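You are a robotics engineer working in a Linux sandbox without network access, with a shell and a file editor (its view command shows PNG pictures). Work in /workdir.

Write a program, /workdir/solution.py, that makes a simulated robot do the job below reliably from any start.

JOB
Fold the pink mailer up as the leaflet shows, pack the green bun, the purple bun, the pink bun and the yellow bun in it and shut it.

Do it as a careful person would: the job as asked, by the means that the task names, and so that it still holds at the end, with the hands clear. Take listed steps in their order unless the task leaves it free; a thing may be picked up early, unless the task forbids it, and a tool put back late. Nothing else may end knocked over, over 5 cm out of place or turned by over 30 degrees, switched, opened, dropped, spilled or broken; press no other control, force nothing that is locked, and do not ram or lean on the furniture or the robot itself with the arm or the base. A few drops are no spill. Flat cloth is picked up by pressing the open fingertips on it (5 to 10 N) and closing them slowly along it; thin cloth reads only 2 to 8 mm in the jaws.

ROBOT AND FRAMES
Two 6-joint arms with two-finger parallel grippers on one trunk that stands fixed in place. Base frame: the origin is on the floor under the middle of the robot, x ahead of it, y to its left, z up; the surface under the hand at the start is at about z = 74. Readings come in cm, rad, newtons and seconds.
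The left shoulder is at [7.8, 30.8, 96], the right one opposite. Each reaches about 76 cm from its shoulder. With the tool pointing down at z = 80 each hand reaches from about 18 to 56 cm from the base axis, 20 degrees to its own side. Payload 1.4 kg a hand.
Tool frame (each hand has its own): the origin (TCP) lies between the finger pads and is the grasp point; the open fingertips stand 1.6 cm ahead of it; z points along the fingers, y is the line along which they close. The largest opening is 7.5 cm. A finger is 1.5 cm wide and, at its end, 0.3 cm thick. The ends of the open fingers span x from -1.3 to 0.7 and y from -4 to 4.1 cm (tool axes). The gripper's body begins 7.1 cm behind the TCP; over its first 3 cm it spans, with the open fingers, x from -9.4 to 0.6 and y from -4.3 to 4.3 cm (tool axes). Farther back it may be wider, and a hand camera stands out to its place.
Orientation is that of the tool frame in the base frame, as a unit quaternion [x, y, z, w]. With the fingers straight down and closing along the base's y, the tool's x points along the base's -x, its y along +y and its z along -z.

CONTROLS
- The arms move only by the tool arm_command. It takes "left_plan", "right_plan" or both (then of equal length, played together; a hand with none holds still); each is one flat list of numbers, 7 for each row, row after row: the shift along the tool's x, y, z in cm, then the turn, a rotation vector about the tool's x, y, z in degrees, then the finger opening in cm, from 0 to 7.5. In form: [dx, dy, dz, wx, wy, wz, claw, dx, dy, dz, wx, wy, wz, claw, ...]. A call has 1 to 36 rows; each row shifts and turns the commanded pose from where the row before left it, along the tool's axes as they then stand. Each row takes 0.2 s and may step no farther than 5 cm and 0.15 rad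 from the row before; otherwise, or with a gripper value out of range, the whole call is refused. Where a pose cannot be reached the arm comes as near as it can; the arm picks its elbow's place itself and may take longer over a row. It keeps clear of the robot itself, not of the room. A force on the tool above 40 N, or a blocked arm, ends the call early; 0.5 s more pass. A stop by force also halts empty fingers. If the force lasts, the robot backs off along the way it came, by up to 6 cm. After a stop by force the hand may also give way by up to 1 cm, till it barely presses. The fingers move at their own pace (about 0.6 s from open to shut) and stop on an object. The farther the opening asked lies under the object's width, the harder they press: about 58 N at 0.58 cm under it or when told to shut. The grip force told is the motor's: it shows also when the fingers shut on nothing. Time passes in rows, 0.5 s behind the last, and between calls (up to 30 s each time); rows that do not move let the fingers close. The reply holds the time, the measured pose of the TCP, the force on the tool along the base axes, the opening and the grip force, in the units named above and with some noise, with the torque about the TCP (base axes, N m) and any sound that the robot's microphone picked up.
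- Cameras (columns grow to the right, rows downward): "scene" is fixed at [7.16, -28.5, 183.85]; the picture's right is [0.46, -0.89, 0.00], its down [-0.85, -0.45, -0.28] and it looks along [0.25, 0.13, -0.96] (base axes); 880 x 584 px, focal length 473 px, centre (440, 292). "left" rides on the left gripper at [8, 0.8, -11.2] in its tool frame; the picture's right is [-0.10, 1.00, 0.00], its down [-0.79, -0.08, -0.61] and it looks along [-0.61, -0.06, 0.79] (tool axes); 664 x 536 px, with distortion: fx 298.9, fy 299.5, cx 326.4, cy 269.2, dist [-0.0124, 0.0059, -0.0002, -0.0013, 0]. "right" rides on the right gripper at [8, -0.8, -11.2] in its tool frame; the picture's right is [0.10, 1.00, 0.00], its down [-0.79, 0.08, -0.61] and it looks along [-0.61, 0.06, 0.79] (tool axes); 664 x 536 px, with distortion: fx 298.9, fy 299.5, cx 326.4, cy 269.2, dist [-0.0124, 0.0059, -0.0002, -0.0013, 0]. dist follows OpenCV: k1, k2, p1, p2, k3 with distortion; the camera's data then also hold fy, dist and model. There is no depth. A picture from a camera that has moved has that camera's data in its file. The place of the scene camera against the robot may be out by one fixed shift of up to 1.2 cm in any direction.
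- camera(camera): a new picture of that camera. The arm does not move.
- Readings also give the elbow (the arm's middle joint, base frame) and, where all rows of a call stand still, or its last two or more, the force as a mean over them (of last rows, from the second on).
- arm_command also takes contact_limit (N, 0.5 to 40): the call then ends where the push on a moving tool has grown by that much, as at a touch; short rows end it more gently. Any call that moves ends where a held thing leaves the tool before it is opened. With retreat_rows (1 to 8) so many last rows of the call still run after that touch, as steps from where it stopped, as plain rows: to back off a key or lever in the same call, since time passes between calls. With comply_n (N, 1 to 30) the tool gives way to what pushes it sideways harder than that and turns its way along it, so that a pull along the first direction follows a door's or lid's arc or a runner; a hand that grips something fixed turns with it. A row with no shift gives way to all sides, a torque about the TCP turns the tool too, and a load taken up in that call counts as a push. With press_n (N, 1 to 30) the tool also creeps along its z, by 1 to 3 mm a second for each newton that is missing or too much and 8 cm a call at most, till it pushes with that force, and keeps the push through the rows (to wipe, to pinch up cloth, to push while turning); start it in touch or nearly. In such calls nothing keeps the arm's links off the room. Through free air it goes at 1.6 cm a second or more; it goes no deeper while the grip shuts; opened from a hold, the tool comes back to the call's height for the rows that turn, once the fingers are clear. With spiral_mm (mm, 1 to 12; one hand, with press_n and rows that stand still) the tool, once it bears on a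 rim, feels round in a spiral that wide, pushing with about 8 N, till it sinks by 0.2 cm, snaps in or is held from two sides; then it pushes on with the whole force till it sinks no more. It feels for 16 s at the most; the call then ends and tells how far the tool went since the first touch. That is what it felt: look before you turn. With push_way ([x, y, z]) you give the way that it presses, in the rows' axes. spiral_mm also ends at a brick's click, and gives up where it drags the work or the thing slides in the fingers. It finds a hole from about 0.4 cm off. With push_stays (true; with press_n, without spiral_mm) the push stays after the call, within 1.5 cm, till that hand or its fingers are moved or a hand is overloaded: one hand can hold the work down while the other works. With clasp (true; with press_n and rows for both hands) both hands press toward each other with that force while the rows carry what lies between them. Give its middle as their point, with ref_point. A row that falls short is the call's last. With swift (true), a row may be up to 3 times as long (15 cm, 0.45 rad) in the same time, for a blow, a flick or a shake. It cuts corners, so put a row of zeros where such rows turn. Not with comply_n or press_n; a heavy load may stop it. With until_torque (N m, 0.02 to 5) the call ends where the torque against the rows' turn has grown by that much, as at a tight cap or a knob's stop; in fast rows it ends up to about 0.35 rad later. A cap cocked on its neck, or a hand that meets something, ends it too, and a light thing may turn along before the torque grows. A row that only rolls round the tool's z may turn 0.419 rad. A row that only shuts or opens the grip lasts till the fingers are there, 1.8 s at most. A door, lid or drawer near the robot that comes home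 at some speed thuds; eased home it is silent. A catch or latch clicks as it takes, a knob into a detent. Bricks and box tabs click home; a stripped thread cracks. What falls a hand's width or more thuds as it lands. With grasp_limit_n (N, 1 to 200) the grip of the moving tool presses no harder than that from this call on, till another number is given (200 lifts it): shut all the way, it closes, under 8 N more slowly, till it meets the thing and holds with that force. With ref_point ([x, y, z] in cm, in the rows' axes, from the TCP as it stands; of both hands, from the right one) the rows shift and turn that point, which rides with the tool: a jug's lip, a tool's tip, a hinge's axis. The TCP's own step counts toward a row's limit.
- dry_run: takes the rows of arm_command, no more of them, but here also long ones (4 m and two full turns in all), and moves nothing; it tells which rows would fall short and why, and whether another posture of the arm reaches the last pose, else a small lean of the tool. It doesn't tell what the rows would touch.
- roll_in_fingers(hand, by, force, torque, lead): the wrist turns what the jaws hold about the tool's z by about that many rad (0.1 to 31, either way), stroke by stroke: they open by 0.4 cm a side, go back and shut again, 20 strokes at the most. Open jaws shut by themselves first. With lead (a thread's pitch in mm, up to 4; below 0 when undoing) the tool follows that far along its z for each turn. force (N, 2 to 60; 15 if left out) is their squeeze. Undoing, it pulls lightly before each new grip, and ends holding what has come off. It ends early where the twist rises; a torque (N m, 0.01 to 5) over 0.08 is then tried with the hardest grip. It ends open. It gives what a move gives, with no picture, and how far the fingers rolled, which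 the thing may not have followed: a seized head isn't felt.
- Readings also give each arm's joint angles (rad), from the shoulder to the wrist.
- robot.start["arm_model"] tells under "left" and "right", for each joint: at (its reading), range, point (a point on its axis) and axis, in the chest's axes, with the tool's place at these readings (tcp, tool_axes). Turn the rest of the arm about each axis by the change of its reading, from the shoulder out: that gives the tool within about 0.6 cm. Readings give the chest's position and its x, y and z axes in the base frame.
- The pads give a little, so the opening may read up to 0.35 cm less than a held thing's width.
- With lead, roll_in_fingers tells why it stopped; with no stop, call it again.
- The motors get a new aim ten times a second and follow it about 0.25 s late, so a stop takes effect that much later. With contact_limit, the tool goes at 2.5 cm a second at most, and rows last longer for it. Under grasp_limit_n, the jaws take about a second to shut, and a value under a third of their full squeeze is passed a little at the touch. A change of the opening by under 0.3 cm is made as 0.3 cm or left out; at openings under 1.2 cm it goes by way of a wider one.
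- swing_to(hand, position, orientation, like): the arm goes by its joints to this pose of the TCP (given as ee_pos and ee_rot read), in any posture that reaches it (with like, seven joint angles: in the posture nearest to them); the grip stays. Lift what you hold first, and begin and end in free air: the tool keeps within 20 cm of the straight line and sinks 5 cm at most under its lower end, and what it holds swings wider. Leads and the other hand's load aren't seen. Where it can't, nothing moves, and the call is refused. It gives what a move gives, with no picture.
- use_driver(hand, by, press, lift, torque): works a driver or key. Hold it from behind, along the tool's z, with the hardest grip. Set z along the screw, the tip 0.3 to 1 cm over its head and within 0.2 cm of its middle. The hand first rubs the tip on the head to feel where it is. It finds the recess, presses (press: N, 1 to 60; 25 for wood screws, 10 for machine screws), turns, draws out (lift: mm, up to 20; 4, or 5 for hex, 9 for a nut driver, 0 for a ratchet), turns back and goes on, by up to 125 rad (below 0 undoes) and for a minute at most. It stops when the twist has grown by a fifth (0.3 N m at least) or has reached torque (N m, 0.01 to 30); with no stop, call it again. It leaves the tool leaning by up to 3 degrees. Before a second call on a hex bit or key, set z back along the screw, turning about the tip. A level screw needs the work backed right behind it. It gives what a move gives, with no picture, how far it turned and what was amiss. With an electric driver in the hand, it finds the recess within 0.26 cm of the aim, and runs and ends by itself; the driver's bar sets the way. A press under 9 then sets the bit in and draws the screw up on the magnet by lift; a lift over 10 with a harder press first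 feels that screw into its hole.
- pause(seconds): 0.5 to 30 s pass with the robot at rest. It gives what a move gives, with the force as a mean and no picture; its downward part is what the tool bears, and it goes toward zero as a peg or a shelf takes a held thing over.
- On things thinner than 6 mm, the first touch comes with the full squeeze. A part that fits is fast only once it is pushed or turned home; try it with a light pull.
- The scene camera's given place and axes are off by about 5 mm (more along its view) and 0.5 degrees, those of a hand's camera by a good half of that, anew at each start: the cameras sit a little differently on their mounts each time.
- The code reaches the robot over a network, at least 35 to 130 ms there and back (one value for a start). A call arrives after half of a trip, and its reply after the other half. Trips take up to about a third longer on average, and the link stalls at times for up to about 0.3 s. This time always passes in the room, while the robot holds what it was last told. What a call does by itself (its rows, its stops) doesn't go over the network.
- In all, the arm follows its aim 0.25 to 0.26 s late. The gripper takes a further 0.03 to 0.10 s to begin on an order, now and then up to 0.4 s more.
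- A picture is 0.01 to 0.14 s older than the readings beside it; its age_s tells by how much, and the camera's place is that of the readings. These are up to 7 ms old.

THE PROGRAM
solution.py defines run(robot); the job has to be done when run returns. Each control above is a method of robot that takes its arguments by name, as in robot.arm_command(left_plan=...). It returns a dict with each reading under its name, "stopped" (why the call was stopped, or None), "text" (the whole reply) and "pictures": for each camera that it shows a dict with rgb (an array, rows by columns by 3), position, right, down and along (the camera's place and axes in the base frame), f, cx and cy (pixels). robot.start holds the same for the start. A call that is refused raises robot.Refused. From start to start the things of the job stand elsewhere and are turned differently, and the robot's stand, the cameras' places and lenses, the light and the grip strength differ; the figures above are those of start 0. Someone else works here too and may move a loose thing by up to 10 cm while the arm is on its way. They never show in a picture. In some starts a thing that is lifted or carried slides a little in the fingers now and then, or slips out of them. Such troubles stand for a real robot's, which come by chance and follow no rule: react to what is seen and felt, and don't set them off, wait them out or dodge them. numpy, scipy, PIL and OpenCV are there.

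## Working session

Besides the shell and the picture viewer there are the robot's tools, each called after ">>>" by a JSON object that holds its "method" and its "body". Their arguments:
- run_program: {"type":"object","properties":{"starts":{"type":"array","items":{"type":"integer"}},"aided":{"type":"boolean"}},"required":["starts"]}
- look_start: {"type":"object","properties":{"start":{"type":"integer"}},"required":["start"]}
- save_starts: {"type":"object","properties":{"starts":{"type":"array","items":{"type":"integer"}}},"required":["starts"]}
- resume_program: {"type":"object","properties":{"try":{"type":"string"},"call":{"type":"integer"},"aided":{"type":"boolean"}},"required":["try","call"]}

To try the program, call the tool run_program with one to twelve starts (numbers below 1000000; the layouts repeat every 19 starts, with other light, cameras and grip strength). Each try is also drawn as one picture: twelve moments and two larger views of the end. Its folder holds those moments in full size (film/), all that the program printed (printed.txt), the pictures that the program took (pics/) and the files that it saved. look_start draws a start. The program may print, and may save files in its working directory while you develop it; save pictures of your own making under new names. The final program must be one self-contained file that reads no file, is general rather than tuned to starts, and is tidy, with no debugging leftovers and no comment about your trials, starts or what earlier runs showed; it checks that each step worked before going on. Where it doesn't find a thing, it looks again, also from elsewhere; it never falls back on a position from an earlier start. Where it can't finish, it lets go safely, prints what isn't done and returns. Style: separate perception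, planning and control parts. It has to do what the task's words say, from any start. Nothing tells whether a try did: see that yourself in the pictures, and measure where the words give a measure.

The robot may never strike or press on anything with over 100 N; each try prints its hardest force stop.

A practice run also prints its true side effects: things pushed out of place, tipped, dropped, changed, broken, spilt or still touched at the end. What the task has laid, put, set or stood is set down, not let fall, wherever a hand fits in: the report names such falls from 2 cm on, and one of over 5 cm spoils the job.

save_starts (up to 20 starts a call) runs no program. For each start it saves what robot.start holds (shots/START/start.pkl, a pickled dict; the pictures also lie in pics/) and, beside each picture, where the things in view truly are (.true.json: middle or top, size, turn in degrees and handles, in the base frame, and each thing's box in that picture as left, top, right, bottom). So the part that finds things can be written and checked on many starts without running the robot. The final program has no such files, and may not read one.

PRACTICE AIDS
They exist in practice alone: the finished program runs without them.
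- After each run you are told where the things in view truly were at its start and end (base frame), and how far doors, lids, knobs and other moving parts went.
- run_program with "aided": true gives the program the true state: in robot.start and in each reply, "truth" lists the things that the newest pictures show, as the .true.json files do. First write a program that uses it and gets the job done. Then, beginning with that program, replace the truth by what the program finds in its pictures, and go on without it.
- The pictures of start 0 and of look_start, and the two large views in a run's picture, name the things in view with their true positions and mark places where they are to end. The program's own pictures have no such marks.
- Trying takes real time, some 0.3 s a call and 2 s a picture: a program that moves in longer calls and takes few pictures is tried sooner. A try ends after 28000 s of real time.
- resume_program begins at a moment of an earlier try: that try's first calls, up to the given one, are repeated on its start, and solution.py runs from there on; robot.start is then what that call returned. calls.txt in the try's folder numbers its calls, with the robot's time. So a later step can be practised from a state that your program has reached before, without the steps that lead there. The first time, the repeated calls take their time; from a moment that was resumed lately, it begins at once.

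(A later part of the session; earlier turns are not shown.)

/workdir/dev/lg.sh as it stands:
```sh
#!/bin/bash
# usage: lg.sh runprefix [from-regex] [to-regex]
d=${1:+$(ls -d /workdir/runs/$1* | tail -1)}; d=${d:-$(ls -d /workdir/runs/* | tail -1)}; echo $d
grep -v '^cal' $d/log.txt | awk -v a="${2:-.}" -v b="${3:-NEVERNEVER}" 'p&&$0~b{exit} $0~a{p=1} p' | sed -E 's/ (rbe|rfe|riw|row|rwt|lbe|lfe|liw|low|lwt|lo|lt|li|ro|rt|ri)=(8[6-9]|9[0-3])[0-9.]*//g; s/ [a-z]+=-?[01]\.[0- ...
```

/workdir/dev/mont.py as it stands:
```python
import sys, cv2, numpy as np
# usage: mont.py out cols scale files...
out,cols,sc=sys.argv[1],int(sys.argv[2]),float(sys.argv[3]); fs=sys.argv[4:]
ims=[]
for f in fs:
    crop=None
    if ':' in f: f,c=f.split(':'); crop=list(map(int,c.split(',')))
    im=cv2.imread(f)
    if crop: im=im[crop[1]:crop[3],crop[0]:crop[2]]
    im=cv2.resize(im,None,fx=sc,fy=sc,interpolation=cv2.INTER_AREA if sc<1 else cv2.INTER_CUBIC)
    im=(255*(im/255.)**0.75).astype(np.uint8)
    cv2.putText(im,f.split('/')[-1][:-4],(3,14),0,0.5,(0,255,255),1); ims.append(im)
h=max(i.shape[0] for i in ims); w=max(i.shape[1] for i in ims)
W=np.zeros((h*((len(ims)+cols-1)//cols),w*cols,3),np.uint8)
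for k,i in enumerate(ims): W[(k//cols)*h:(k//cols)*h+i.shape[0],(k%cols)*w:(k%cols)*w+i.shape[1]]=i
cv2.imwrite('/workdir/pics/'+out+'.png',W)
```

```bash
cd /workdir/dev; cat src/50_hands.py; cat src/32_track.py
```

```text
# ======================================================================== the job

class Hands:
    """Looking, and moving about among the things."""

    def __init__(self, robot):
        self.rig = Rig(robot)
        self.world = World(self.rig.cal)
        self.idle, self.grips = set(HANDS), {}

    @property
    def mailer(self):
        return self.world.mailer

    @mailer.setter
    def mailer(self, mailer):
        self.world.mailer = mailer

    def unblock_scene(self, points):
        """Put each arm where it hides the fewest of these points from the scene camera."""
        eye = self.rig.robot.start["pictures"]["scene"]["position"]
        for hand in HANDS:
            self.go(hand, self.world.least_hiding(hand, eye, points), 7.5)
            self.idle.add(hand)

    def find_blank(self, cameras):
        views = [self.rig.look(camera) for camera in cameras]
        blank = search_blank(views)
        if blank is None:
            raise Setback("the mailer was not found")
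        self.mailer = Mailer(blank)
        return views

    def survey(self):
        """Find the flat blank, the leaflet and the table's edge in the scene picture."""
        rig, world = self.rig, self.world
        rig.start_afresh()
        self.find_blank(CAMERAS)
        self.unblock_scene(self.mailer.dots())
        scene, = self.find_blank(["scene"])
        rig.card_colour["scene"] = scene.card_colour()
        scene.classify(rig.card_colour["scene"])
        for _ in range(2):
            fit = Fit([scene], self.mailer, {}, place_spread=(3, 3, 5))
            self.mailer, scene.pose = fit.mailer, fit.cameras[0]
        if fit.share()[0] < 0.5:
            raise Setback("the flat mailer was not made out")
        rig.scene_pose = scene.pose
        world.leaflet = leaflet_dots(find_leaflet([scene])[0])
        world.table_edge, world.table_sides = find_table([scene])
        note("survey", pose3(self.mailer.pose), fit.share(), "leaflet", world.leaflet[[0, 432]], "edge", world.table_edge)  # DEV

    def calibrate(self):
        """Look at the flat blank from several postures to learn each arm's errors."""
        rig, blank = self.rig, self.mailer.pose
        x, y = np.clip(blank[:2, 3], (30, -14), (38, 14))
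        postures = [((2, 16, 22), (0.1, -0.1), 10), ((2, 16, 10), (0.0, -0.1), 90), ((-2, 12, 8), (0.1, -0.7), 85),
                    ((9, 14, 9), (0.5, -0.4), 30), ((3, 24, 8), (-0.2, 0.1), 0), ((3, 14, 9), (-0.1, -0.5), 0),
                    ((8, 18, 12), (0.2, 0.0), 50)]
        seen = {h: [] for h in HANDS}
        for h in HANDS:
            self.park(h)
        for (dx, dy, dz), (lean_x, lean_y), roll in postures:
            plans = {}
            for h in HANDS:
                s = SIDE[h]
                attitude = aim((lean_x, s * lean_y, -1), (-cosd(roll), s * sind(roll), 0))
                plans[h] = rig.rows(h, place((x + dx, y + s * dy, TABLE + dz), attitude), step=4, swing=8)
            rig.play(plans)
            for h in HANDS:
                view = rig.look(h)
                camera, covariance, share = fit_camera_to_blank(view, blank, len(rig.cal[h].views) < 3)
                note("cal", h, share, untwist(inverse(view.pose) @ camera))  # DEV
                if share > 0.55:
                    rig.cal[h].add(view.read, camera, covariance)
                    seen[h].append(view)
        rig.play({h: rig.rows(h, [shift(0, 0, 6) @ rig.goal(h), parked(h)], step=4) for h in HANDS})
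        self.unblock_scene(self.mailer.dots())
        self.observe(["scene"])
        moved, self.mailer = untwist(inverse(blank) @ self.mailer.pose), Mailer(blank)
        note("blank moved", moved)  # DEV
        if np.linalg.norm(moved[:2]) > 0.4 or abs(moved[5]) > 1:
            raise Setback("the mailer was moved")
        for h in HANDS:
            cal = rig.cal[h]
            if len(seen[h]) < 4:
                raise Setback("the %s camera did not make out the flat mailer" % h)
            rig.card_colour[h] = np.median([view.card_colour() for view in seen[h]], axis=0)
            tips = find_fingertips(seen[h], cal.mount())
            if tips is not None:
                cal.fingertips = (FINGERTIPS, tips)
                cal.solve()
            note("x", cal.x)  # DEV

    def other_arm(self, hand):
        other = OTHER[hand]
        return self.world.arm(other, self.rig.goal(other), self.rig.opening[other])

    def go(self, hand, pose, opening=None, load=0.0):
        """Move to a pose by a free way, with a load of this radius."""
        rig, cal = self.rig, self.rig.cal[hand]
        opening = rig.opening[hand] if opening is None else opening
        self.idle.discard(hand)
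        self.make_room(hand, [pose])
        room = Room(cal, np.vstack([self.mailer.dots(), self.world.things()]), self.other_arm(hand), load)
        begin, end = cal.joints_for(rig.goal(hand)), cal.joints_for(pose)
        begin = arm_joints(hand, rig.read(hand)) if begin is None else begin
        way = None if joint_margin(end) < 1 else room.route(begin, end, BUN if load else max(opening, rig.opening[hand]))
        if way is None:
            note("no way", hand, joint_margin(end), end is not None and room.gaps(end, opening), room.gaps(begin, opening))  # DEV
            raise Setback("no free way for the %s hand" % hand)
        rig.play({hand: rig.route_rows(hand, way, opening)}, holding=bool(load))
        rig.retrim(hand)

    def stand_by(self, hand):
        """Take the hand out of the way, to where its camera sees the mailer."""
        poses = watch_poses(hand, apply(self.mailer.pose, (0, 6 * SIDE[hand], 3)))
        self.go(hand, self.world.best_pose(hand, poses, 3.0, self.other_arm(hand))[1], 3.0)
        self.idle.add(hand)

    def park(self, hand):
        self.go(hand, parked(hand))
        self.idle.add(hand)

    def make_room(self, hand, poses, states=()):
        """Park the other hand if it stands by where this one, or the mailer, is about to pass."""
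        other = OTHER[hand]
        if other in self.idle:
            balls = self.other_arm(hand)
            arms = [arm for arm in (self.world.arm(hand, pose, 7.5) for pose in poses) if arm is not None]
            if min([gap_to_balls(*balls, *arm) - 1.5 for arm in arms] + [gap_to_balls(*balls, m.dots()[::3]) for m in states] + [9]) < 2.0:
                self.park(other)

    def observe(self, cameras, scans=(), loose=2.0):
        """Bring the model up to date from new pictures, trying the states of each scan."""
        views = [self.rig.look(camera) for camera in cameras]
        spreads = {name: 0.5 if name.endswith(("top", "inner", "outer")) and abs(angle) < 1 else loose
                   for name, angle in self.mailer.angles.items() if name not in self.mailer.locked()}
        spreads["base"] = 4.0 if self.mailer.angles["base"] > 3 else 0.1
        spreads.update({name: 8.0 for scan in scans for name in scan[0]})
        fit = self.fit(views, self.mailer, spreads, scans)
        if fit.share()[0] < 0.55:
            found = self.fit(views, search_mailer(views, self.mailer), spreads, scans)
            fit = max(fit, found, key=lambda f: f.support.sum())
        report(self, views, fit)  # DEV
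        if fit.share()[0] < 0.4:
            raise Setback("the mailer was not made out")
        self.mailer = fit.mailer
        return fit

    @staticmethod
    def fit(views, mailer, spreads, scans):
        for _ in range(2):
            for scan in scans:
                mailer = best_of_scan(views, mailer, scan)
            fit = Fit(views, mailer, spreads)
            mailer = fit.mailer
        return fit

    def hold_down(self, hand, pose, width):
        """Press the open fingertips on the flat card."""
        self.go(hand, shift(0, 0, 2.5) @ pose, width)
        higher = self.rig.touch_down(hand, pose)
        self.rig.move(hand, shift(0, 0, higher - 0.7) @ pose)
        show(self, hand, "hold %.2f" % higher)  # DEV

    def lift_off(self, hand):
        self.rig.nudge(hand, (0, 0, 3.5))

    def pinch(self, grip):
        """Shut the fingers on a flap."""
        hand = grip.hand
        self.rig.move(hand, self.rig.goal(hand), 0.0, rest=3, grasp_limit_n=200)
        show(self, hand, "pinch %.2f" % self.rig.width(hand))  # DEV
        if not 0.08 < self.rig.width(hand) < 0.7:
            raise Setback("the %s hand missed a flap" % hand)
        self.grips[hand] = grip

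    def take(self, grip, opening=3.0, back=4.0, bend=(), scans=(), cameras=()):
        """Take hold of a flap that stands free. Shutting the fingers changes the creases by `bend`."""
        def held():
            return self.mailer.folded({name: self.mailer.angles[name] + by for name, by in bend})

        hand = grip.hand
        self.go(hand, grip.pose(held()) @ shift(0, 0, -back), opening)
        self.observe([hand, *cameras], scans)
        self.rig.move(hand, [grip.pose(held()) @ shift(0, 0, -back), grip.pose(held())], step=1.5)
        self.rig.settle(hand, 0.25)
        self.pinch(grip)
        self.mailer = held()
        return grip

    def take_best(self, grips):
        """Take whichever of these holds has the most room."""
        return self.take(max(grips, key=lambda grip: self.world.held_score(grip, [self.mailer], 4.0)))

    def let_go(self, hand, opening=3.0, back=4.0):
        pose = self.rig.goal(hand)
        self.grips.pop(hand, None)
        with contextlib.suppress(FellShort):
            self.rig.play({hand: [(pose, opening)] * 2 + self.rig.rows(hand, pose @ shift(0, 0, -back), opening, step=1.5)}, holding=False)

    def lead(self, grip, states, press=0.0, pace=1.0):
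        """Lead the held flap through these states of the mailer."""
        path = [self.mailer]
        for state in states:
            change = untwist(inverse(grip.pose(path[-1])) @ grip.pose(state))
            path += between(path[-1], state, int(max(np.linalg.norm(change[:3]) / 1.5, np.linalg.norm(change[3:]) / 5) / pace) + 1)
        poses = [shift(0, 0, -press) @ grip.pose(m) for m in path[1:]]
        self.make_room(grip.hand, poses[::-2], path[::-2])
        self.rig.move(grip.hand, poses)
        self.mailer = path[-1]
        show(self, grip.hand, "led w %.2f" % self.rig.width(grip.hand))  # DEV
        if self.rig.width(grip.hand) < 0.08:
            raise Setback("a flap slipped from the %s hand" % grip.hand)

    def carry(self, grip, wish, score):
        """Slide the mailer, with its creases at rest, to the best place near the wished one, or else near where it is."""
        rig, hand, here = self.rig, grip.hand, self.mailer.pose
        wish = wish or (here[0, 3], -SIDE[hand] * here[1, 3], -SIDE[hand] * yaw_of(here))
        stand = self.world.best_stand(hand, wish, lambda pose: score(self.mailer.moved(pose)))
        held = inverse(rig.at(hand)) @ here
        self.lead(grip, [self.mailer.moved(stand)], press=-0.1)
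        there = rig.at(hand) @ held
        self.mailer = self.mailer.moved(on_table(*there[:2, 3], yaw_of(there)))

    def steady(self, hand, *how):
        """Hold the mailer by its front wall, with the other hand out of the way."""
        grip = wall_grip(hand, *how)
        if hand in self.grips and np.allclose(self.grips[hand].local, grip.local):
            return self.grips[hand]
        self.release_all()
        return self.take(grip, 2.6, 4.5)

    def present(self, grip, poses, wish=None, folds=({},), staying=True, own_poses=lambda mailer: []):
        """Bring the mailer to where the other hand reaches `poses(mailer)` well, and hold it down or leave it there."""
        world = self.world

        def score(m):
            held = grip.pose(m)
            own = [held, held @ shift(0, 0, -5)] + own_poses(m)
            return min(world.stand_score(m), *(world.reach_score(grip.hand, m.folded(f), own) for f in folds),
                       world.reach_score(OTHER[grip.hand], m, poses(m), world.arm(grip.hand, held, 0.0) if staying else None))

        if not self.mailer.locked():
            self.lead(grip, [self.mailer.folded({"front": 88})])
        self.carry(grip, wish, score)
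        if staying:
            self.lead(grip, [self.mailer], press=0.3)
        else:
            self.release_all()
            self.observe(CAMERAS)

    def release_all(self):
        for grip in list(self.grips.values()):
            self.lead(grip, [self.mailer])
            self.let_go(grip.hand, 2.2, 4.5)
            self.stand_by(grip.hand)

    def expect(self, crease, least):
        if self.mailer.angles[crease] < least:
            raise Setback("the crease of the %s stands at only %.0f degrees" % (crease, self.mailer.angles[crease]))


def _rims():
    """Points on the rims of all panels: panel, point, outward way, the panel beyond it or -1 at a cut edge."""
    names, rows = list(SHAPES), []
    for index, polygon in enumerate(SHAPES.values()):
        turning = np.sign(cv2.contourArea(polygon.astype(np.float32), oriented=True))
        for point, way in zip(*along_rim(polygon, 0.6)):
            out = turning * np.array([way[1], -way[0]])
            beyond = [i for i, name in enumerate(names) if i != index and
                      cv2.pointPolygonTest(SHAPES[name].astype(np.float32), tuple(point + 0.14 * out), False) > 0]
            rows.append((index, *point, *out, beyond[0] if beyond else -1))
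    rows = np.array(rows)
    return rows[:, 0].astype(int), rows[:, 1:3], rows[:, 3:5], rows[:, 5].astype(int)


RIM_PANEL, RIM_POINT, RIM_OUT, RIM_BEYOND = _rims()
FACES = [ConvexHull(polygon).equations for polygon in SHAPES.values()]


class Outline:
    """The edges of the modelled mailer that a camera should see, and how they look in its picture."""

    def __init__(self, view, mailer, only=SHAPES):
        self.view = view
        frames, eye = mailer.frames(), view.pose[:3, 3]
        eyes = np.einsum("kji,kj->ki", frames[:, :3, :3], eye - frames[:, :3, 3])
        above = eyes[:, 2] > CARD / 2
        cut = RIM_BEYOND < 0
        toward = eyes[RIM_PANEL] - np.c_[RIM_POINT, np.full(len(cut), CARD / 2)]
        side_shows = cut & (np.einsum("ij,ij->i", toward[:, :2], RIM_OUT) > 0.3 * np.linalg.norm(toward, axis=1))
        tucked = [name for name in mailer.locked() if name.endswith("ear")]
        wanted = np.isin(RIM_PANEL, [list(SHAPES).index(name) for name in only if name not in tucked])
        near = np.flatnonzero(wanted & (cut | (above[RIM_PANEL] != above[RIM_BEYOND])))
        far = np.flatnonzero(wanted & side_shows)
        rim, is_far = np.r_[near, far], np.r_[np.zeros(len(near), bool), np.ones(len(far), bool)]
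        self.panel = RIM_PANEL[rim]
        up = np.where(above[self.panel] != is_far, 1.0, -1.0)
        self.flat = np.c_[RIM_POINT[rim], CARD / 2 * (1 + up)]
        out = np.c_[RIM_OUT[rim], np.zeros(len(rim))]
        points = self.points(frames)
        self.pixels, depth = view.project(points)
        way = view.project(self.points(frames, np.cross(out, (0, 0, 0.05))))[0] - self.pixels
        self.length = np.minimum(np.linalg.norm(way, axis=1) / 0.05 * depth / view.f, 1.0)
        self.normal = way[:, ::-1] * (1, -1) / (np.linalg.norm(way, axis=1)[:, None] + 1e-9)
        darker = np.where(side_shows[rim, None], np.outer(-up, (0, 0, 1)), out)
        darker = view.project(self.points(frames, 0.05 * darker))[0] - self.pixels
        self.normal *= np.sign(np.einsum("ij,ij->i", darker, self.normal))[:, None]
        self.scale = view.f / np.maximum(depth, 1)
        keep = view.holds(self.pixels, 6) & (depth > 4) & (self.length > 0.25) & ~self._hidden(frames, eyes, points)
        on_card = self._crossings(frames, eyes, points + 0.15 * up[:, None] * frames[self.panel, :3, 2])[0]
        keep &= ~is_far | on_card.any(0)
        for name in ("panel", "flat", "pixels", "normal", "length", "scale"):
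            setattr(self, name, getattr(self, name)[keep])

    def points(self, frames, offset=0.0):
        return np.einsum("nij,nj->ni", frames[self.panel, :3, :3], self.flat + offset) + frames[self.panel, :3, 3]

    def _crossings(self, frames, eyes, points):
        """For each panel and point: does the line of sight meet the panel, and how far before the point."""
        meets, before = [], []
        for frame, eye, face in zip(frames, eyes, FACES):
            way = apply(inverse(frame), points) - eye
            share = (CARD / 2 - eye[2]) / np.where(np.abs(way[:, 2]) < 1e-6, 1e-6, way[:, 2])
            hit = eye[:2] + way[:, :2] * share[:, None]
            meets.append(((hit @ face[:, :2].T + face[:, 2]).max(1) < 0) & (share > 0))
            before.append((1 - share) * np.linalg.norm(way, axis=1))
        return np.array(meets) & (np.arange(len(frames))[:, None] != self.panel), np.array(before)

    def _hidden(self, frames, eyes, points):
        meets, before = self._crossings(frames, eyes, points)
        return (meets & (before > 0.35)).any(0)

    def strengths(self, reach):
        """Offsets along each edge's normal (pixels), and how much each looks like the card's border."""
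        steps = np.arange(-reach - 3, reach + 8.1, 1.0)
        pixels = self.pixels[:, None] + steps[:, None] * self.normal[:, None]
        light, pink, dull = (sample(layer, pixels) for layer in (self.view.light, self.view.pink, self.view.dull))

        def at(layer, offset):
            return layer[:, 3 + offset:layer.shape[1] - 8 + offset]

        fall = at(light, -1) - at(light, 1)
        change = np.maximum(fall, -0.5 * fall) + 0.12 * (at(pink, -1) - at(pink, 1))
        change = np.where(self.view.holds(at(pixels, 0), 2), change, 0)
        padded = np.pad(change, ((0, 0), (1, 1)), mode="edge")
        peak = (change >= padded[:, :-2]) & (change >= padded[:, 2:])
        bend = np.minimum(padded[:, :-2] - 2 * change + padded[:, 2:], -1e-6)
        offsets = at(steps[None], 0) + np.clip(0.5 * (padded[:, :-2] - padded[:, 2:]) / bend, -0.5, 0.5)
        robot = np.minimum(at(dull, 4), at(dull, 8))
        return offsets, peak * np.clip((change - 0.04) / 0.16, 0, 1) * at(pink, -3) * (1 - robot)

    def covered(self):
        """Edge points before which there is neither card nor table."""
        inside = self.pixels - 3 * self.normal
        return sample(self.view.pink, inside) + sample(self.view.wood, inside) < 0.3

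    def support(self, slack=0.12):
        """How well the picture bears out each edge point, from 0 to 1."""
        spread = np.hypot(0.9, slack * self.scale)[:, None]
        offsets, strength = self.strengths(int(2.5 * spread.max(initial=1)) + 1)
        return (strength * np.exp(-0.5 * (offsets / spread) ** 2)).max(1, initial=0)


def silhouette_score(views, mailer):
    """Card less table inside the mailer's silhouette, in square cm."""
    score = 0.0
    corners = [apply(mailer.frame(name), np.c_[polygon, np.full(len(polygon), CARD / 2)]) for name, polygon in SHAPES.items()]
    for view in views:
        pixels, depth = view.project(np.vstack(corners))
        mask = np.zeros(view.votes.shape, np.uint8)
        for polygon in np.split(np.round((pixels - 1.5) * 4).astype(np.int32), np.cumsum([len(c) for c in corners[:-1]])):
            cv2.fillPoly(mask, [polygon], 1, shift=4)
        score += float((view.votes * mask).sum()) * (4 * np.linalg.norm(view.pose[:3, 3] - view.centre) / view.f) ** 2
    return score


def search_mailer(views, mailer):
    """The place on the table, within a hand's width or two, at which the silhouette fits best."""
    for view in views:
        view.votes = cv2.resize(view.pink - view.wood, None, fx=0.25, fy=0.25, interpolation=cv2.INTER_AREA)
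        view.centre = mailer.pose[:3, 3]
    for step in (6, 4, 3, 2, 1.2, 0.7, 0.4):
        tried = [mailer.moved(mailer.pose @ shift(step * i, step * j, 0) @ turn("z", 2.5 * step * k))
                 for i in (0, -1, 1) for j in (0, -1, 1) for k in (0, -1, 1)]
        mailer = max(tried, key=lambda m: silhouette_score(views, m))
    return mailer


def scan_of(name, low, high, step=3.0):
    """The angles to try for one crease."""
    return [{name: float(angle)} for angle in np.arange(low, high + 0.1, step)]


def scan_of_end(side):
    """The states in which an end may rest after it has been rolled over more or less."""
    rolls = ((0, 0), (20, 5), (45, 10), (50, 35), (45, 60), (36, 73))
    states = [(outer, *roll) for outer in range(30, 70, 6) for roll in rolls] + [(89, 90, 90)]
    return [dict(zip((side + " outer", side + " top", side + " inner"), state)) for state in states]


def best_of_scan(views, mailer, scan):
    """The mailer in that state of the scan which the pictures bear out best."""
    carried = [name for name in SHAPES if set(scan[0]) & set(lineage(name))]

    def score(state):
        outlines = [Outline(view, state, carried) for view in views]
        return sum(((o.support(0.18) - 0.3) * o.length)[~o.covered()].sum() for o in outlines)

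    return max(map(mailer.folded, scan), key=score)


class Fit:
    """The mailer's model pulled onto the edges in some pictures.

    Unknowns: the mailer's place on the table, its creases, and a small error of each camera's pose.
    """
    CAMERA_SPREAD = np.array([0.12, 0.12, 0.12, 0.3, 0.3, 0.3])

    def __init__(self, views, mailer, spreads, place_spread=(0.7, 0.7, 2.0), reaches=(0.9, 0.6, 0.35, 0.2, 0.12, 0.1)):
        self.views, self.first, self.names = views, mailer, list(spreads)
        self.told = [view.pose for view in views]
        spread = np.concatenate([place_spread, list(spreads.values())] + [self.CAMERA_SPREAD] * len(views))
        x = np.zeros(len(spread))
        for reach in reaches:
            slope, miss = self._linearise(x, spread, reach)
            normal = slope.T @ slope + np.eye(len(x))
            x = x + spread * np.linalg.solve(normal, slope.T @ miss - x / spread)
        self.mailer, cameras = self._model(x)
        support, panels = [], []
        for view, camera, told in zip(views, cameras, self.told):
            view.pose = camera
            outline = Outline(view, self.mailer)
            support.append(outline.support()[~outline.covered()])
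            panels.append(outline.panel[~outline.covered()])
            view.pose = told
        self.cameras, self.support, self.panels = cameras, np.concatenate(support), np.concatenate(panels)

    def share(self, names=SHAPES):
        """The share of these panels' visible edges that was found, and the length of those edges (cm)."""
        chosen = self.support[np.isin(self.panels, [list(SHAPES).index(n) for n in names])]
        return (float(chosen.mean()) if len(chosen) else 0.0), 0.6 * len(chosen)

    def _model(self, x):
        angles = {name: self.first.angles[name] + change for name, change in zip(self.names, x[3:])}
        mailer = self.first.folded(angles).moved(self.first.pose @ shift(x[0], x[1], 0) @ turn("z", x[2]))
        return mailer, [told @ twist(e) for told, e in zip(self.told, x[3 + len(self.names):].reshape(-1, 6))]

    def _linearise(self, x, spread, reach):
        mailer, cameras = self._model(x)
        nudged = [self._model(x + 0.01 * spread * e) for e in np.eye(len(x))]
        nudged = [(m.frames(), c) for m, c in nudged]
        slopes, misses = [], []
        for i, view in enumerate(self.views):
            view.pose = cameras[i]
            outline = Outline(view, mailer)
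            view.pose = self.told[i]
            width = np.hypot(1.0, reach * outline.scale)[:, None]
            offsets, strength = outline.strengths(int(min(2.5 * width.max(initial=1), 45)) + 1)
            weights = strength * np.exp(-0.5 * (offsets / width) ** 2)
            total = weights.sum(1) + 1e-9
            miss = (weights * offsets).sum(1) / total
            scatter = (weights * (offsets - miss[:, None]) ** 2).sum(1) / total
            trust = np.sqrt(outline.length * total / (total + 0.3) / (1 + (0.08 * outline.scale) ** 2 + 2 * scatter)) / 1.5
            moved = np.array([view.project(outline.points(frames), c[i])[0] - outline.pixels for frames, c in nudged])
            slopes.append(np.einsum("knj,nj->nk", moved, outline.normal) / 0.01 * trust[:, None])
            misses.append(miss * trust)
        return np.vstack(slopes), np.concatenate(misses)
```

```bash
cd /workdir/dev; cat src/60_fold.py
```

```text
class WallFolder(Hands):
    """Raises the front and back walls and folds their ears in."""
    LIFT, PEAK = 72.0, 138.0
    REST = {"back": 78.0, "front": 82.0}

    def draw_blank(self):
        """Slide the flat blank under the fingertips to the middle of the table."""
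        here = self.mailer.pose
        hand = hand_for(here)
        self.park(OTHER[hand])
        poses = pressing_poses(hand, self.mailer, [(3, 0), (0, 0)], [0])
        self.hold_down(hand, self.world.best_pose(hand, poses, 7.0, None, touching=True)[1], 7.0)
        stand = self.world.best_stand("right", (34, 0, 0), lambda pose: self.world.stand_score(self.mailer.moved(pose)))
        held, lift = inverse(here) @ self.rig.goal(hand), 0.0
        for self.mailer in between(self.mailer, self.mailer.moved(stand), 5):
            lift += self.rig.lag(hand)[2] - 0.45
            self.rig.move(hand, shift(0, 0, lift) @ self.mailer.pose @ held, step=1.2, swing=3)
            show(self, hand, "drawn")  # DEV
        self.lift_off(hand)
        self.stand_by(hand)
        self.observe(CAMERAS)

    def poke(self, hand):
        """Rub the back ear's edge up with one pad, till the ear stays off the table."""
        rig, ear, reach = self.rig, hand + " back ear", 4.75
        self.go(hand, poke_pose(hand, self.mailer, reach + 0.8, 2.5), POKE_WIDTH)
        self.observe([hand])
        table = rig.touch_down(hand, poke_pose(hand, self.mailer, reach + 0.8, 0.0))
        show(self, hand, "table %.2f" % table)  # DEV
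        path = [(reach + 0.8, -0.1), (reach - 1.3, -0.1), (reach - 1.3, -0.1)]
        path += [(reach * cosd(a) - 1.3, reach * sind(a)) for a in (3, 6, 10, 15, 20, 25, 30, 35, 40, 42, 42, 42)]
        rig.move(hand, [poke_pose(hand, self.mailer, out, table + up) for out, up in path], step=0.6)
        show(self, hand, "poked")  # DEV
        rig.move(hand, poke_pose(hand, self.mailer, reach + 1.5, 4.0), step=1.5)
        self.observe([hand], [scan_of(ear, 0, 38, 2)])
        self.expect(ear, 7)

    def lift_back_wall(self):
        """Raise the back wall and the lid by an ear. Returns the grip, which goes on holding it."""
        rig, world = self.rig, self.world
        if max(plan_scoop(world, h)[0] for h in HANDS) < 0.5:
            self.draw_blank()
        _, hand, hold = max(plan_scoop(world, h) for h in HANDS)
        note("scoop", hand, _)  # DEV
        grip, helper = scoop_grip(hand), OTHER[hand]
        self.hold_down(helper, hold, 4.0)
        self.poke(hand)
        beside, around = scoop_poses(grip, self.mailer)
        self.go(hand, shift(0, 0, 2) @ beside, SCOOP_WIDTH)
        rig.move(hand, [beside, around], step=1.2)
        self.pinch(grip)
        self.mailer = self.mailer.folded({grip.panel: SCOOP_ANGLE})
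        self.lift_off(helper)
        self.stand_by(helper)
        self.carry(grip, (34, -4, 0), lambda m: world.held_score(grip, lift_states(grip, m, self.LIFT)))
        self.lead(grip, lift_states(grip, self.mailer, self.LIFT), press=0.1)
        rig.wait(5)
        self.lead(grip, [self.mailer.folded({"back": rest_after(self.LIFT), grip.panel: 35})])
        return grip

    def change_hands(self, first):
        """Pass the back wall to the other hand, whose ear is still flat. Returns its grip."""
        world, second = self.world, ear_grip(OTHER[first.hand], "back")

        def score(m):
            raised = m.folded({"back": 58})
            return min(world.held_score(first, [m, raised]),
                       world.held_score(second, [raised] + between(raised, m.folded({"back": 120}), 3), 4.0))

        self.carry(first, (35, -6, 8), score)
        self.lead(first, [self.mailer.folded({"back": 60})], press=0.1)
        self.take(second, scans=[scan_of("back", 45, 63)])
        self.let_go(first.hand)
        self.mailer = self.mailer.folded({first.panel: min(24, self.mailer.angles[first.panel])})
        self.stand_by(first.hand)
        return second

    def crease(self, grip, wish):
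        """Hold a wall bent well past upright, and ease it back to where it rests."""
        wall = HINGES[grip.panel][0]
        self.lead(grip, [self.mailer.folded({wall: 75})], press=0.1)
        self.carry(grip, wish, lambda m: self.world.held_score(grip, [m] + crease_states(grip, m, self.PEAK + 4)))
        states = crease_states(grip, self.mailer, self.PEAK + 4)
        self.lead(grip, states, press=0.15)
        self.rig.look(OTHER[grip.hand])  # DEV
        show(self, grip.hand, "peak")  # DEV
        self.rig.wait(8)
        self.lead(grip, states[-2:0:-1] + [self.mailer.folded({wall: self.REST[wall], grip.panel: 0})])

    def take_front_wall(self, back_grip):
        """One hand tips the front off the table, and the other takes the front wall by its ear."""
        world, grip = self.world, ear_grip(OTHER[back_grip.hand], "front", 40)

        def tipped(m):
            return m.folded({"base": 24, "back": m.angles["back"] - 9})

        def score(m):
            held = tipped(m).folded({"base": 20, "front": 14})
            return min(world.held_score(back_grip, [tipped(m), m], 4.0),
                       world.held_score(grip, [held, m.folded({"front": 55}), m.folded({"front": 106})], 4.0))

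        self.carry(back_grip, (36, -8, -22), score)
        rest = self.mailer.angles["back"]
        self.lead(back_grip, [tipped(self.mailer)], press=0.05)
        self.take(grip, bend=[("base", -4), ("front", 14)], scans=[scan_of("base", 14, 28, 2)], cameras=["scene"])
        self.let_go(back_grip.hand)
        self.stand_by(back_grip.hand)
        self.lead(grip, [self.mailer.folded({"base": 0, "front": 55, "back": rest - 2})])
        return grip

    def raise_walls(self):
        angles, grip = self.mailer.angles, None
        if angles["back"] < 64:
            first = self.lift_back_wall() if angles["back"] < 25 else self.take_best(map(scoop_grip, HANDS))
            grip = self.change_hands(first)
            self.crease(grip, (37, 0, 0))
            save(self, "back")  # DEV
        if angles["front"] < 70:
            if angles["front"] < 35:
                grip = self.take_front_wall(grip or self.take_best([ear_grip(h, "back") for h in HANDS]))
            else:
                self.release_all()
                grip = self.take_best([ear_grip(h, "front", 40) for h in HANDS])
            self.crease(grip, (36, 8, 10))
        if grip:
            self.carry(grip, (38, 0, 0), lambda m: self.world.held_score(grip, [m], 4.0))
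            self.let_go(grip.hand)
            self.stand_by(grip.hand)
            self.observe(CAMERAS, [scan_of("back", 50, 98), scan_of("front", 50, 98)])
        self.expect("back", 64)
        self.expect("front", 70)

    def push_flap(self, grip, kind, wish, peak=152):
        """Push an ear or a wing round with the shut fingertips. Both arms yield to its spring, so the aim is led on as they do."""
        rig, hand = self.rig, OTHER[grip.hand]
        flap = hand + " " + kind
        stops = ((-20, 4), (-20, 0), (62, 5), (peak, 0))
        self.present(grip, lambda m: [push_pose(hand, m, kind, a) @ shift(0, 0, -back) for a, back in stops], wish)
        self.go(hand, push_pose(hand, self.mailer, kind, self.mailer.angles[flap] - 20) @ shift(0, 0, -4), 0.0)
        self.observe([hand])
        first, held, extra = self.mailer.angles[flap] - 20, rig.at(grip.hand), np.zeros(3)
        rig.follow(hand, [(push_pose(hand, self.mailer, kind, first) @ shift(0, 0, -back), 0.0) for back in (4, 0)])
        for angle in [*np.linspace(first, peak, int((peak - first) / 18) + 2)[1:], peak]:
            axes = self.mailer.folded({flap: angle}).frame(flap)[:3, :3]
            goal = push_pose(hand, self.mailer, kind, angle, np.interp(angle, (0, 50, 110, peak), (0, 0.7, 0.7, 0.4)))
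            rig.follow(hand, [(shift(*axes @ extra) @ goal, 0.0)])
            yielded = (rig.at(grip.hand) @ inverse(held) @ goal - goal)[:3, 3] * (1, 1, 0)
            extra += axes.T @ (goal[:3, 3] + yielded - rig.at(hand)[:3, 3])
            extra *= min(1.0, 3.5 / np.linalg.norm(extra))
        rig.look(hand)  # DEV
        show(self, hand, "push %.0f extra %s yield %s" % (angle, extra, yielded))  # DEV
        rig.wait(5)
        rows = [(push_pose(hand, self.mailer, kind, a), 0.0) for a in np.linspace(peak, 62, 9)]
        rig.follow(hand, rows + [(rows[-1][0] @ shift(0, 0, -5), 0.0)], step=1.5, swing=7)
        self.mailer = self.mailer.folded({flap: rest_after(peak)})
        self.stand_by(hand)
        self.observe([hand, "scene"], [scan_of(flap, 10, 109)])

    def fold_ear(self, side, wall):
        ear = "%s %s ear" % (side, wall)
        if self.mailer.angles[ear] < 72:
            self.push_flap(self.steady(OTHER[side]), wall + " ear", (37, 0, 0))
        self.expect(ear, 72)


class EndFolder(Hands):
    """Raises the end walls and rolls them over the ears."""

    def __init__(self, robot):
        super().__init__(robot)
        self.locked_ends = set()

    def raise_end(self, hand):
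        """Tip the mailer so that this hand gets under its end flap, and push that flap upright."""
        rig, outer = self.rig, hand + " outer"
        if self.mailer.angles[outer] > 25:
            return
        grip = self.steady(OTHER[hand])
        self.present(grip, lambda m: [end_push_row(hand, m, 4, 0, 4.4, 60, -3.0)[0] @ shift(0, 0, -4),
                                      end_push_row(hand, m, 80, 30, 4.4, 60)[0]], (39, 0, 0))
        flat = self.mailer
        self.lead(grip, [flat.folded({"base": 18})])
        under = end_push_row(hand, flat, 4, 0, 4.4, 60, -3.0)[0]
        self.go(hand, under @ shift(0, 0, -4), 0.0)
        rig.move(hand, under, step=1.5)
        rig.follow(hand, [end_push_row(hand, flat, 18, 4, 4.4, 60, -3.0)])
        self.lead(grip, [flat], press=0.3)
        show(self, hand, "under")  # DEV
        rig.follow(hand, [end_push_row(hand, flat, a, a / 3, 4.4, 60, -3.0 + a / 32) for a in (30, 45, 60, 80)])
        rows = [end_push_row(hand, flat, a, a / 4, 4.4, 60) for a in (60, 38)]
        rig.follow(hand, rows + [(rows[-1][0] @ shift(0, 0, -4), 0.0)], step=1.5)
        self.mailer = end_state(hand, flat, 42, 10)
        self.stand_by(hand)
        self.observe([hand], [scan_of(outer, 0, 60)])
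        self.expect(outer, 25)

    def straighten(self, holder):
        """Pull the back wall upright by the lid's wing."""
        grip = wing_grip(OTHER[holder.hand])
        self.present(holder, lambda m: [grip.pose(m) @ shift(0, 0, -4), grip.pose(m.folded({"back": 92}))])
        self.take(grip)
        self.lead(grip, [self.mailer.folded({"back": 92, "lid": 3, grip.panel: 5})])
        self.rig.wait(3)
        self.lead(grip, [self.mailer.folded({"back": 85, "lid": 0, grip.panel: 2})])
        self.let_go(grip.hand)
        self.stand_by(grip.hand)
        self.observe([grip.hand], [scan_of("back", 66, 92, 2)])

    def clamp_ears(self, holder):
        """While the front wall is held upright, draw the back wall upright by its ear, and lock both ears in one grip."""
        rig, hand, height = self.rig, OTHER[holder.hand], 3.4
        self.lead(holder, [self.mailer.folded({"front": 88.5})], press=0.1)
        self.go(hand, ears_pose(hand, self.mailer, height) @ shift(0, 0, -6), 3.0)
        self.observe([hand])
        stand, extra = self.mailer, np.zeros(3)
        rig.move(hand, [ears_pose(hand, stand, height) @ shift(0, 0, -back) for back in (6, 0)], step=1.5)
        rig.settle(hand)
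        rig.move(hand, rig.goal(hand), 0.0, rest=6, grasp_limit_n=5)
        show(self, hand, "clamp w %.2f" % rig.width(hand))  # DEV
        for _ in range(5):
            if self.mailer.angles["back"] < 87:
                height = max(height - max((88 - self.mailer.angles["back"]) / 14, 0.2), 1.9)
                rig.move(hand, shift(*extra) @ ears_pose(hand, stand, height), step=0.3, holding=False)
                extra = -np.clip(rig.lag(hand), -0.8, 0.8)
                self.observe([hand], [scan_of("back", 74, 94, 2)])
        rig.move(hand, rig.goal(hand), 0.0, rest=3, holding=False, grasp_limit_n=200)
        show(self, hand, "clamped w %.2f" % rig.width(hand))  # DEV
        if not 0.08 < rig.width(hand) < 0.7:
            raise Setback("the %s hand missed the ears" % hand)
        self.expect("back", 85)
        self.let_go(holder.hand, 2.2, 4.5)

    def roll_end(self, hand):
        """Push the end flap up, and roll its inner wall over between the fingers till the tab stands at its slot."""
        rig, angles = self.rig, self.mailer.angles
        rolled = min(angles[hand + " top"] + angles[hand + " inner"], 165)
        raising = np.linspace(min(angles[hand + " outer"] - 10, 22 if rolled < 70 else 78), 78, 4)

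        def rows():
            if rolled < 70:
                first = [end_push_row(hand, self.mailer, a, max(a / 3, rolled - 5), 4.4, 60) for a in raising]
            else:
                first = [roll_row(hand, self.mailer, a, rolled - 15, 4.4) for a in raising]
            return first + [roll_row(hand, self.mailer, *row) for row in ROLL if row[1] > rolled - 15]

        self.go(hand, rows()[0][0] @ shift(0, 0, -3 - 3 * (rolled >= 70)), rows()[0][1])
        self.observe([hand])
        rig.follow(hand, rows()[:4])
        rig.follow(hand, rows()[4:], step=0.7)
        rig.look(hand)  # DEV
        show(self, hand, "rolled w %.2f" % rig.width(hand))  # DEV
        home = shift(0, 0, max(rig.lag(hand)[2], 0)) @ roll_row(hand, self.mailer, 90, 180, 4.9)[0]
        for lift, force in ((0.2, 35), (0.5, 45), (0.8, 55)):
            rig.move(hand, shift(0, 0, lift) @ home, 0.0, step=0.2, rest=6, holding=False, grasp_limit_n=force)
            show(self, hand, "squeezed w %.2f" % rig.width(hand))  # DEV
            if 0.6 < rig.width(hand) < 1.15:
                return
        raise Setback("the inner wall did not come home")

    def drag_tab_home(self, hand, squeeze):
        """Slide the fingers down the doubled wall, which draws its tab into the slot."""
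        rig, clicks = self.rig, self.rig.clicks
        top = shift(0, 0, 1.4) @ roll_row(hand, self.mailer, 90, 180, 4.9)[0]
        rig.play({hand: [(rig.goal(hand), 1.5)] * 2 + rig.rows(hand, top, 1.5, rest=1) + [(top, 0.0)] * 5}, holding=False, grasp_limit_n=squeeze)
        free = rig.force(hand)[2]
        show(self, hand, "drag top w %.2f g %.0f" % (rig.width(hand), rig.state[hand + "_grasp_force"]))  # DEV
        for depth in (0.6, 0.9, *np.arange(1.15, 2.5, 0.25)):
            if rig.clicks > clicks or rig.force(hand)[2] > min(31, free + 29):
                break
            rig.move(hand, shift(0, 0, -depth) @ top, step=0.25, rest=1, holding=False)
            show(self, hand, "drag %.1f w %.2f g %.0f" % (depth, rig.width(hand), rig.state[hand + "_grasp_force"]))  # DEV

    def press_top(self, hand):
        """Press the rolled wall's top all the way down."""
        rig = self.rig
        self.let_go(hand, 2.2, 7)
        rig.move(hand, seat_pose(hand, self.mailer, 7.8), 0.0, rest=2, holding=False)
        rig.settle(hand)
        rig.move(hand, seat_pose(hand, self.mailer, 6.0), step=0.5, rest=1)
        rig.look(hand)  # DEV
        show(self, hand, "pressed")  # DEV
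        rig.nudge(hand, (0, 0, 3.5))

    def lock_end(self, hand):
        rig, other, first = self.rig, OTHER[hand], not self.locked_ends
        if hand in self.locked_ends:
            return

        def rolling(m):
            return [end_push_row(hand, m, 35, 10, 4.4, 60)[0] @ shift(0, 0, -4), roll_row(hand, m, 84, 55, 4.4)[0], roll_row(hand, m, 90, 180, 5)[0]]

        if first:
            grip = self.steady(hand)
            if self.mailer.angles["back"] < 76:
                self.straighten(grip)
            self.present(grip, lambda m: [ears_pose(other, m, z) for z in (2, 8)], (39, 2, -3), own_poses=rolling)
            self.clamp_ears(grip)
        else:
            self.present(self.steady(other), rolling, (39, -2, 3))
        save(self, "held_" + hand)  # DEV
        clicks = rig.clicks
        self.roll_end(hand)
        for squeeze in (10, 18, 6, 24):
            if rig.clicks == clicks:
                self.drag_tab_home(hand, squeeze)
        if rig.clicks == clicks:
            raise Setback("the tab of the %s end did not click" % hand)
        self.mailer = end_state(hand, self.mailer, 90, 180)
        self.mailer = self.mailer.folded({name: 89 if name in ("front", "back") else 90 for name in self.mailer.locked()})
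        self.locked_ends.add(hand)
        self.press_top(hand)
        self.stand_by(hand)
        if first:
            self.let_go(other, 1.2, 7)
            self.stand_by(other)
        self.observe([hand, "scene"])
```

```bash
cd /workdir/dev; W=200 ./lg.sh 076_start9 | sed -n '/## fold the right wing 0/,/## fold the right wing 2/p' | head -50; ls /workdir/runs | tail -10; ls /workdir/runs/076_start9*/ | tail -30
```

```text
## fold the right wing 0
t795 #499 see l 31.66 -0.38 -0.5 moved [-0.03 -0.56  0.57] share 0.58/79 f=89 b=89 | (33.6 -0.6 -1) bw=89.5 fw=89.0
t799 #502 pinch 0.23 l p -5.2 5.4 5.2 e 0.03 -0.09 0.05 F -1 -0 0 | (33.5 -0.6 0) bw=89.6 fw=89.0
stand [34  0  6] [33.  0.  3.] 1.50
t801 #503 led w 0.23 l p -5.3 5.6 5.1 e -0.14 0.05 -0.06 F -0 0 1 | (34.7 0.0 -3) bw=89.6 fw=89.2
t802 #504 led w 0.23 l p -5.2 5.5 5.1 e 0.02 -0.03 0.26 F -0 -1 11 | (34.7 0.0 -3) bw=89.6 fw=89.2
t805 #506 see r 32.77 0.41 -3.1 moved [-0.08  0.23 -0.26] share 0.54/99 f=89 b=89 | (34.7 0.0 -3) bw=89.6 fw=89.2
t819 #519 push 153 extra [0.4  0.01 0.27] yield [-0.11 -0.05  0.  ] r p 2.4 -9.0 12.6 e -0.36 -0.17 -0.39 F -2 -1 1 | (34.7 -0.1 -3) fw=89.2 rlw=150.9
t831 #524 see rs 32.81 0.47 -3.3 moved [ 0.03  0.07 -0.21] share 0.62/348 f=89 b=89 rw=49 | (34.7 -0.1 -3) bw=89.2 fw=89.2
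XX Setback('the crease of the right wing stands at only 49 degrees') fold_wing:2519 expect:2016
## fold the right wing 1
t833 #527 see sr 32.86 0.46 -3.4 moved [ 0.06 -0.01 -0.17] share 0.59/393 f=89 b=89 rw=49 | (34.7 -0.1 -3) bw=89.2 fw=89.2
t839 #532 see lrs 32.78 0.40 -3.4 moved [-0.08 -0.07 -0.  ] share 0.61/628 f=89 b=89 rw=49 | (34.7 -0.1 -3) rlw=88.7
t843 #534 see l 32.66 0.27 -3.4 moved [-0.11 -0.14  0.04] share 0.55/65 f=89 b=89 rw=49 | (34.7 -0.1 -3) bw=89.2 fw=89.2
t846 #536 pinch 0.23 l p -5.3 5.3 5.0 e -0.11 -0.16 -0.15 F 0 1 2 | (34.6 -0.1 -3) bw=89.2 fw=89.1
stand [34  0  6] [34.  0.  6.] 1.49
t848 #537 led w 0.23 l p -5.4 5.3 5.0 e -0.22 -0.20 -0.22 F -2 -0 -0 | (35.6 -0.5 -6) bw=89.3 fw=89.6
t849 #538 led w 0.23 l p -5.4 5.2 4.9 e -0.17 -0.27 0.11 F -1 2 10 | (35.6 -0.5 -6) bw=89.3 fw=89.6
t852 #540 see r 33.68 -0.04 -6.1 moved [-0.15 -0.04 -0.16] share 0.59/129 f=89 b=89 t=4 rw=32 | (35.6 -0.5 -6) bw=89.3 fw=89.6 rlw=88.7
t863 #551 push 153 extra [0.3  0.17 0.37] yield [-0.    0.01  0.  ] r p 2.6 -8.9 12.7 e -0.42 -0.01 -0.28 F -1 -2 1 | (35.6 -0.5 -6) fw=89.6 rlw=155.9
t875 #556 see rs 33.73 -0.07 -6.4 moved [ 0.05 -0.02 -0.3 ] share 0.62/380 f=89 b=89 rw=46 | (35.6 -0.6 -6) bw=89.2 fw=89.6
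XX Setback('the crease of the right wing stands at only 46 degrees') fold_wing:2519 expect:2016
## fold the right wing 2
074_start3
075_start0
076_start11
076_start12
076_start15
076_start16
076_start17
076_start18
076_start7
076_start9
obs_506.pkl
obs_524.pkl
obs_527.pkl
obs_532.pkl
obs_534.pkl
obs_540.pkl
obs_556.pkl
obs_559.pkl
obs_564.pkl
obs_566.pkl
obs_573.pkl
obs_589.pkl
obs_592.pkl
obs_597.pkl
obs_599.pkl
obs_605.pkl
obs_621.pkl
obs_624.pkl
obs_629.pkl
obs_631.pkl
obs_637.pkl
obs_653.pkl
obs_656.pkl
obs_661.pkl
obs_663.pkl
obs_669.pkl
obs_685.pkl
pics
printed.txt
solution.py
```

```bash
cd /workdir/dev; ls /workdir/runs/076_start9/ | grep -E "fit_52|fit_53"; R=/workdir/runs/076_start9; python3 mont.py m 2 1.0 $R/fit_524_right.jpg $R/fit_532_right.jpg $R/fit_532_left.jpg $R/fit_524_scene.jpg:200,100,864,584 2>&1 | tail -3; cat devtail.py
```

```text
fit_524_right.jpg
fit_524_scene.jpg
fit_527_right.jpg
fit_527_scene.jpg
fit_532_left.jpg
fit_532_right.jpg
fit_532_scene.jpg
fit_534_left.jpg
# ---------------------------------------------------------------- development aids
import pickle, os, time, json
np.set_printoptions(precision=2, suppress=True, linewidth=220)
def note(*a):
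    with open('log.txt', 'a') as f: f.write(' '.join('%.2f' % x if isinstance(x, float) else str(x) for x in a) + '\n')
def views_px(v, cal, tips):
    l = apply(inverse(cal.mount()), FINGERTIPS); return ((tips - l[:, :2] / l[:, 2:]) * v.f).ravel()
class Spy:
    def __init__(s, robot, n=0):
        s.r = robot; s.n = n; s.start = robot.start; s.Refused = robot.Refused; s.truth = {}; s.now = []; s.t = 0; s.see(robot.start)
    def see(s, r):
        if r.get('truth'):
            s.now = r['truth']
            for t in r['truth']: s.truth[t['name']] = t
        s.t = r.get('t', s.t)
    def __getattr__(s, k):
        f = getattr(s.r, k)
        def call(**kw):
            r = f(**kw); s.n += 1; s.see(r)
            if k not in ('camera', 'dry_run'):
                extra = [l[:170] for l in r['text'].split('\n') if not l.startswith(('t:', 'left_', 'right_', 'chest', 'left joints allow', 'right joints allow', 'stops so far'))]
                if extra: note('  !! call', s.n, extra)
            return r
        return call
def ang(job):
    spy = job.rig.robot; ab = lambda n: ''.join(x[0] for x in n.replace('pink mailer ', '').split())
    m = spy.truth.get('pink mailer')
    if m is None: return ''
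    return '(%.1f %.1f %.0f%s) ' % (m['centre'][0], m['centre'][1], (m['yaw'] + 180) % 180 - 90, ' tilt%d' % m['tilt'] if m['tilt'] else '') + ' '.join('%s=%.1f' % (ab(t['name']), t['now']) for t in sorted(spy.now, key=lambda t: t['name']) if abs(t.get('now', 0)) > 0.7)
def pose3(p): return '%.2f %.2f %.1f'%(p[0,3],p[1,3],yaw_of(p))
def abbr(n): return ''.join(x[0] for x in n.split())
def show(job, h, tag='', spot=(0, 0, 0)):
    rig = job.rig; Fi = inverse(job.mailer.pose); p = apply(Fi @ rig.at(h), spot); c = apply(Fi @ rig.goal(h), spot); f = Fi[:3, :3] @ rig.force(h)
    r = Fi[:3,:3] @ rig.goal(h)[:3,:3] @ untwist(inverse(rig.goal(h)) @ rig.at(h))[3:]
    note('t%d #%d'%(rig.robot.t,rig.robot.n), tag, h[0], 'p %.1f %.1f %.1f' % tuple(p), 'e %.2f %.2f %.2f' % tuple(p - c), 'r %.1f %.1f %.1f'%tuple(r), 'F %.0f %.0f %.0f' % tuple(f), '|', ang(job))
def report(job, views, fit):
    m=fit.mailer; spy=job.rig.robot
    note('t%d #%d see'%(spy.t,spy.n), ''.join(v.name[0] for v in views), pose3(m.pose), 'moved', untwist(inverse(job.mailer.pose)@m.pose)[[0,1,5]], 'share %.2f/%d'%fit.share(), ' '.join('%s=%.0f'%(abbr(n),a) for n,a in m.angles.items() if abs(a)>2.5), '|', ang(job))
    for v,c in zip(views,fit.cameras):
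        told=v.pose; v.pose=c; o=Outline(v,m); s=o.support(); cov=o.covered(); v.pose=told; im=v.rgb[...,::-1].copy()
        for p,ss,cc in zip(o.pixels,s,cov):
            cv2.circle(im,tuple(int(x) for x in np.round(p*16)),18,(160,160,160) if cc else (0,200,0) if ss>0.5 else (255,0,0) if ss>0.2 else (0,0,255),-1,cv2.LINE_AA,4)
        cv2.imwrite('fit_%03d_%s.jpg'%(spy.n,v.name),im)
    pickle.dump((job.mailer,m,[(v.name,v.pose,v.lens,v.dist,cv2.imencode('.png',v.rgb)[1],job.rig.card_colour[v.name]) for v in views],tang(job)),open('obs_%03d.pkl'%spy.n,'wb'))
def true_buns(job):
    for n,t in job.rig.robot.truth.items():
        if n.endswith(' bun'): job.world.buns[n.split()[0]]=on_table(t['centre'][0],t['centre'][1],t['yaw'])
def guarded(f):
    def run(robot):
        try: f(robot)
        except Exception:
            import traceback; note(traceback.format_exc())
    return run
def save(job, name):
    spy = job.rig.robot; job.rig.robot = None
    pickle.dump((job.__dict__, spy.n), open('ck_%s.pkl' % name, 'wb')); job.rig.robot = spy
    note('== checkpoint', name, 'call', spy.n, 't', float(spy.t), ang(job))
class _U(pickle.Unpickler):
    def find_class(s, m, n): return globals()[n] if n in globals() and not m.startswith(('numpy', 'scipy', 'builtins')) else super().find_class(m, n)
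def load(robot, run, name):
    d, n = _U(open('/workdir/runs/%s/ck_%s.pkl' % (run, name), 'rb')).load()
    job = Job.__new__(Job); job.__dict__.update(d); job.rig.robot = Spy(robot, n); job.mailer = Mailer(job.mailer.pose, job.mailer.angles)
    if not hasattr(job.world,'table_sides'): job.world.table_sides={h:58 for h in HANDS}
    if not hasattr(job.rig,'trim'): job.rig.trim={h:np.zeros(3) for h in HANDS}
    for k,v in dict(idle=set(),grips={},loads={},packed=[],locked_ends=set()).items(): job.__dict__.setdefault(k,v)
    job.rig.__dict__.setdefault('clicks',0)
    job.world.__dict__.setdefault('packed',{})
    job.world.buns={c:(b if isinstance(b,Bun) else Bun(b)) for c,b in job.world.buns.items()}
    return job
TN = {'front': 'front wall', 'back': 'back wall', 'lid': 'lid', 'tuck': 'tuck flap'}
for _s in HANDS: TN.update({_s+' front ear': _s+' front ear', _s+' back ear': _s+' back ear', _s+' wing': _s+' lid wing', _s+' outer': _s+' outer wall', _s+' top': _s+' wall top', _s+' inner': _s+' inner wall'})
def tang(job):
    tr = job.rig.robot.truth
    return {k: float(tr['pink mailer '+v]['now']) for k, v in TN.items() if 'pink mailer '+v in tr}
import sys, types
_m = types.ModuleType('solmod'); sys.modules['solmod'] = _m
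for _k, _v in list(globals().items()):
    if isinstance(_v, type) and _v.__module__ == __name__: _v.__module__ = 'solmod'; setattr(_m, _k, _v)
def margin(job,h,p):
    q=job.rig.cal[h].joints_for(p)
    return -99 if q is None else np.degrees(np.minimum(q-JOINT_LOW,JOINT_HIGH-q).min())
def resync(job, robot, n):
    rig=job.rig; rig.state=robot.start; rig.robot.n=n
    for h in HANDS: rig.aim[h]=rig.read(h); rig.opening[h]=0.0 if rig.width(h)<0.7 else min(7.5,rig.width(h))
def buntruth(job, colour=''):
    tr=job.rig.robot.truth; m=tr.get('pink mailer')
    if m is None: return
    M=on_table(m['centre'][0],m['centre'][1],(m['yaw']+180)%180-90)
    for t in job.rig.robot.now:
        if t['name'].endswith(colour+' bun') and 'goal' not in t['name']: note('   ',t['name'],t['centre'],'in box',apply(inverse(M),t['centre']),'yaw %.0f'%((t['yaw']-m['yaw']+45)%90-45),'tilt',t['tilt'])
def trace():
    import traceback; e=sys.exc_info()[1]; note('XX',repr(e),' '.join('%s:%d'%(x.name,x.lineno) for x in traceback.extract_tb(e.__traceback__)[1:]))
def step_no(job,what): return [i for i,s in enumerate(job.steps()) if what in s[0]][0]
```

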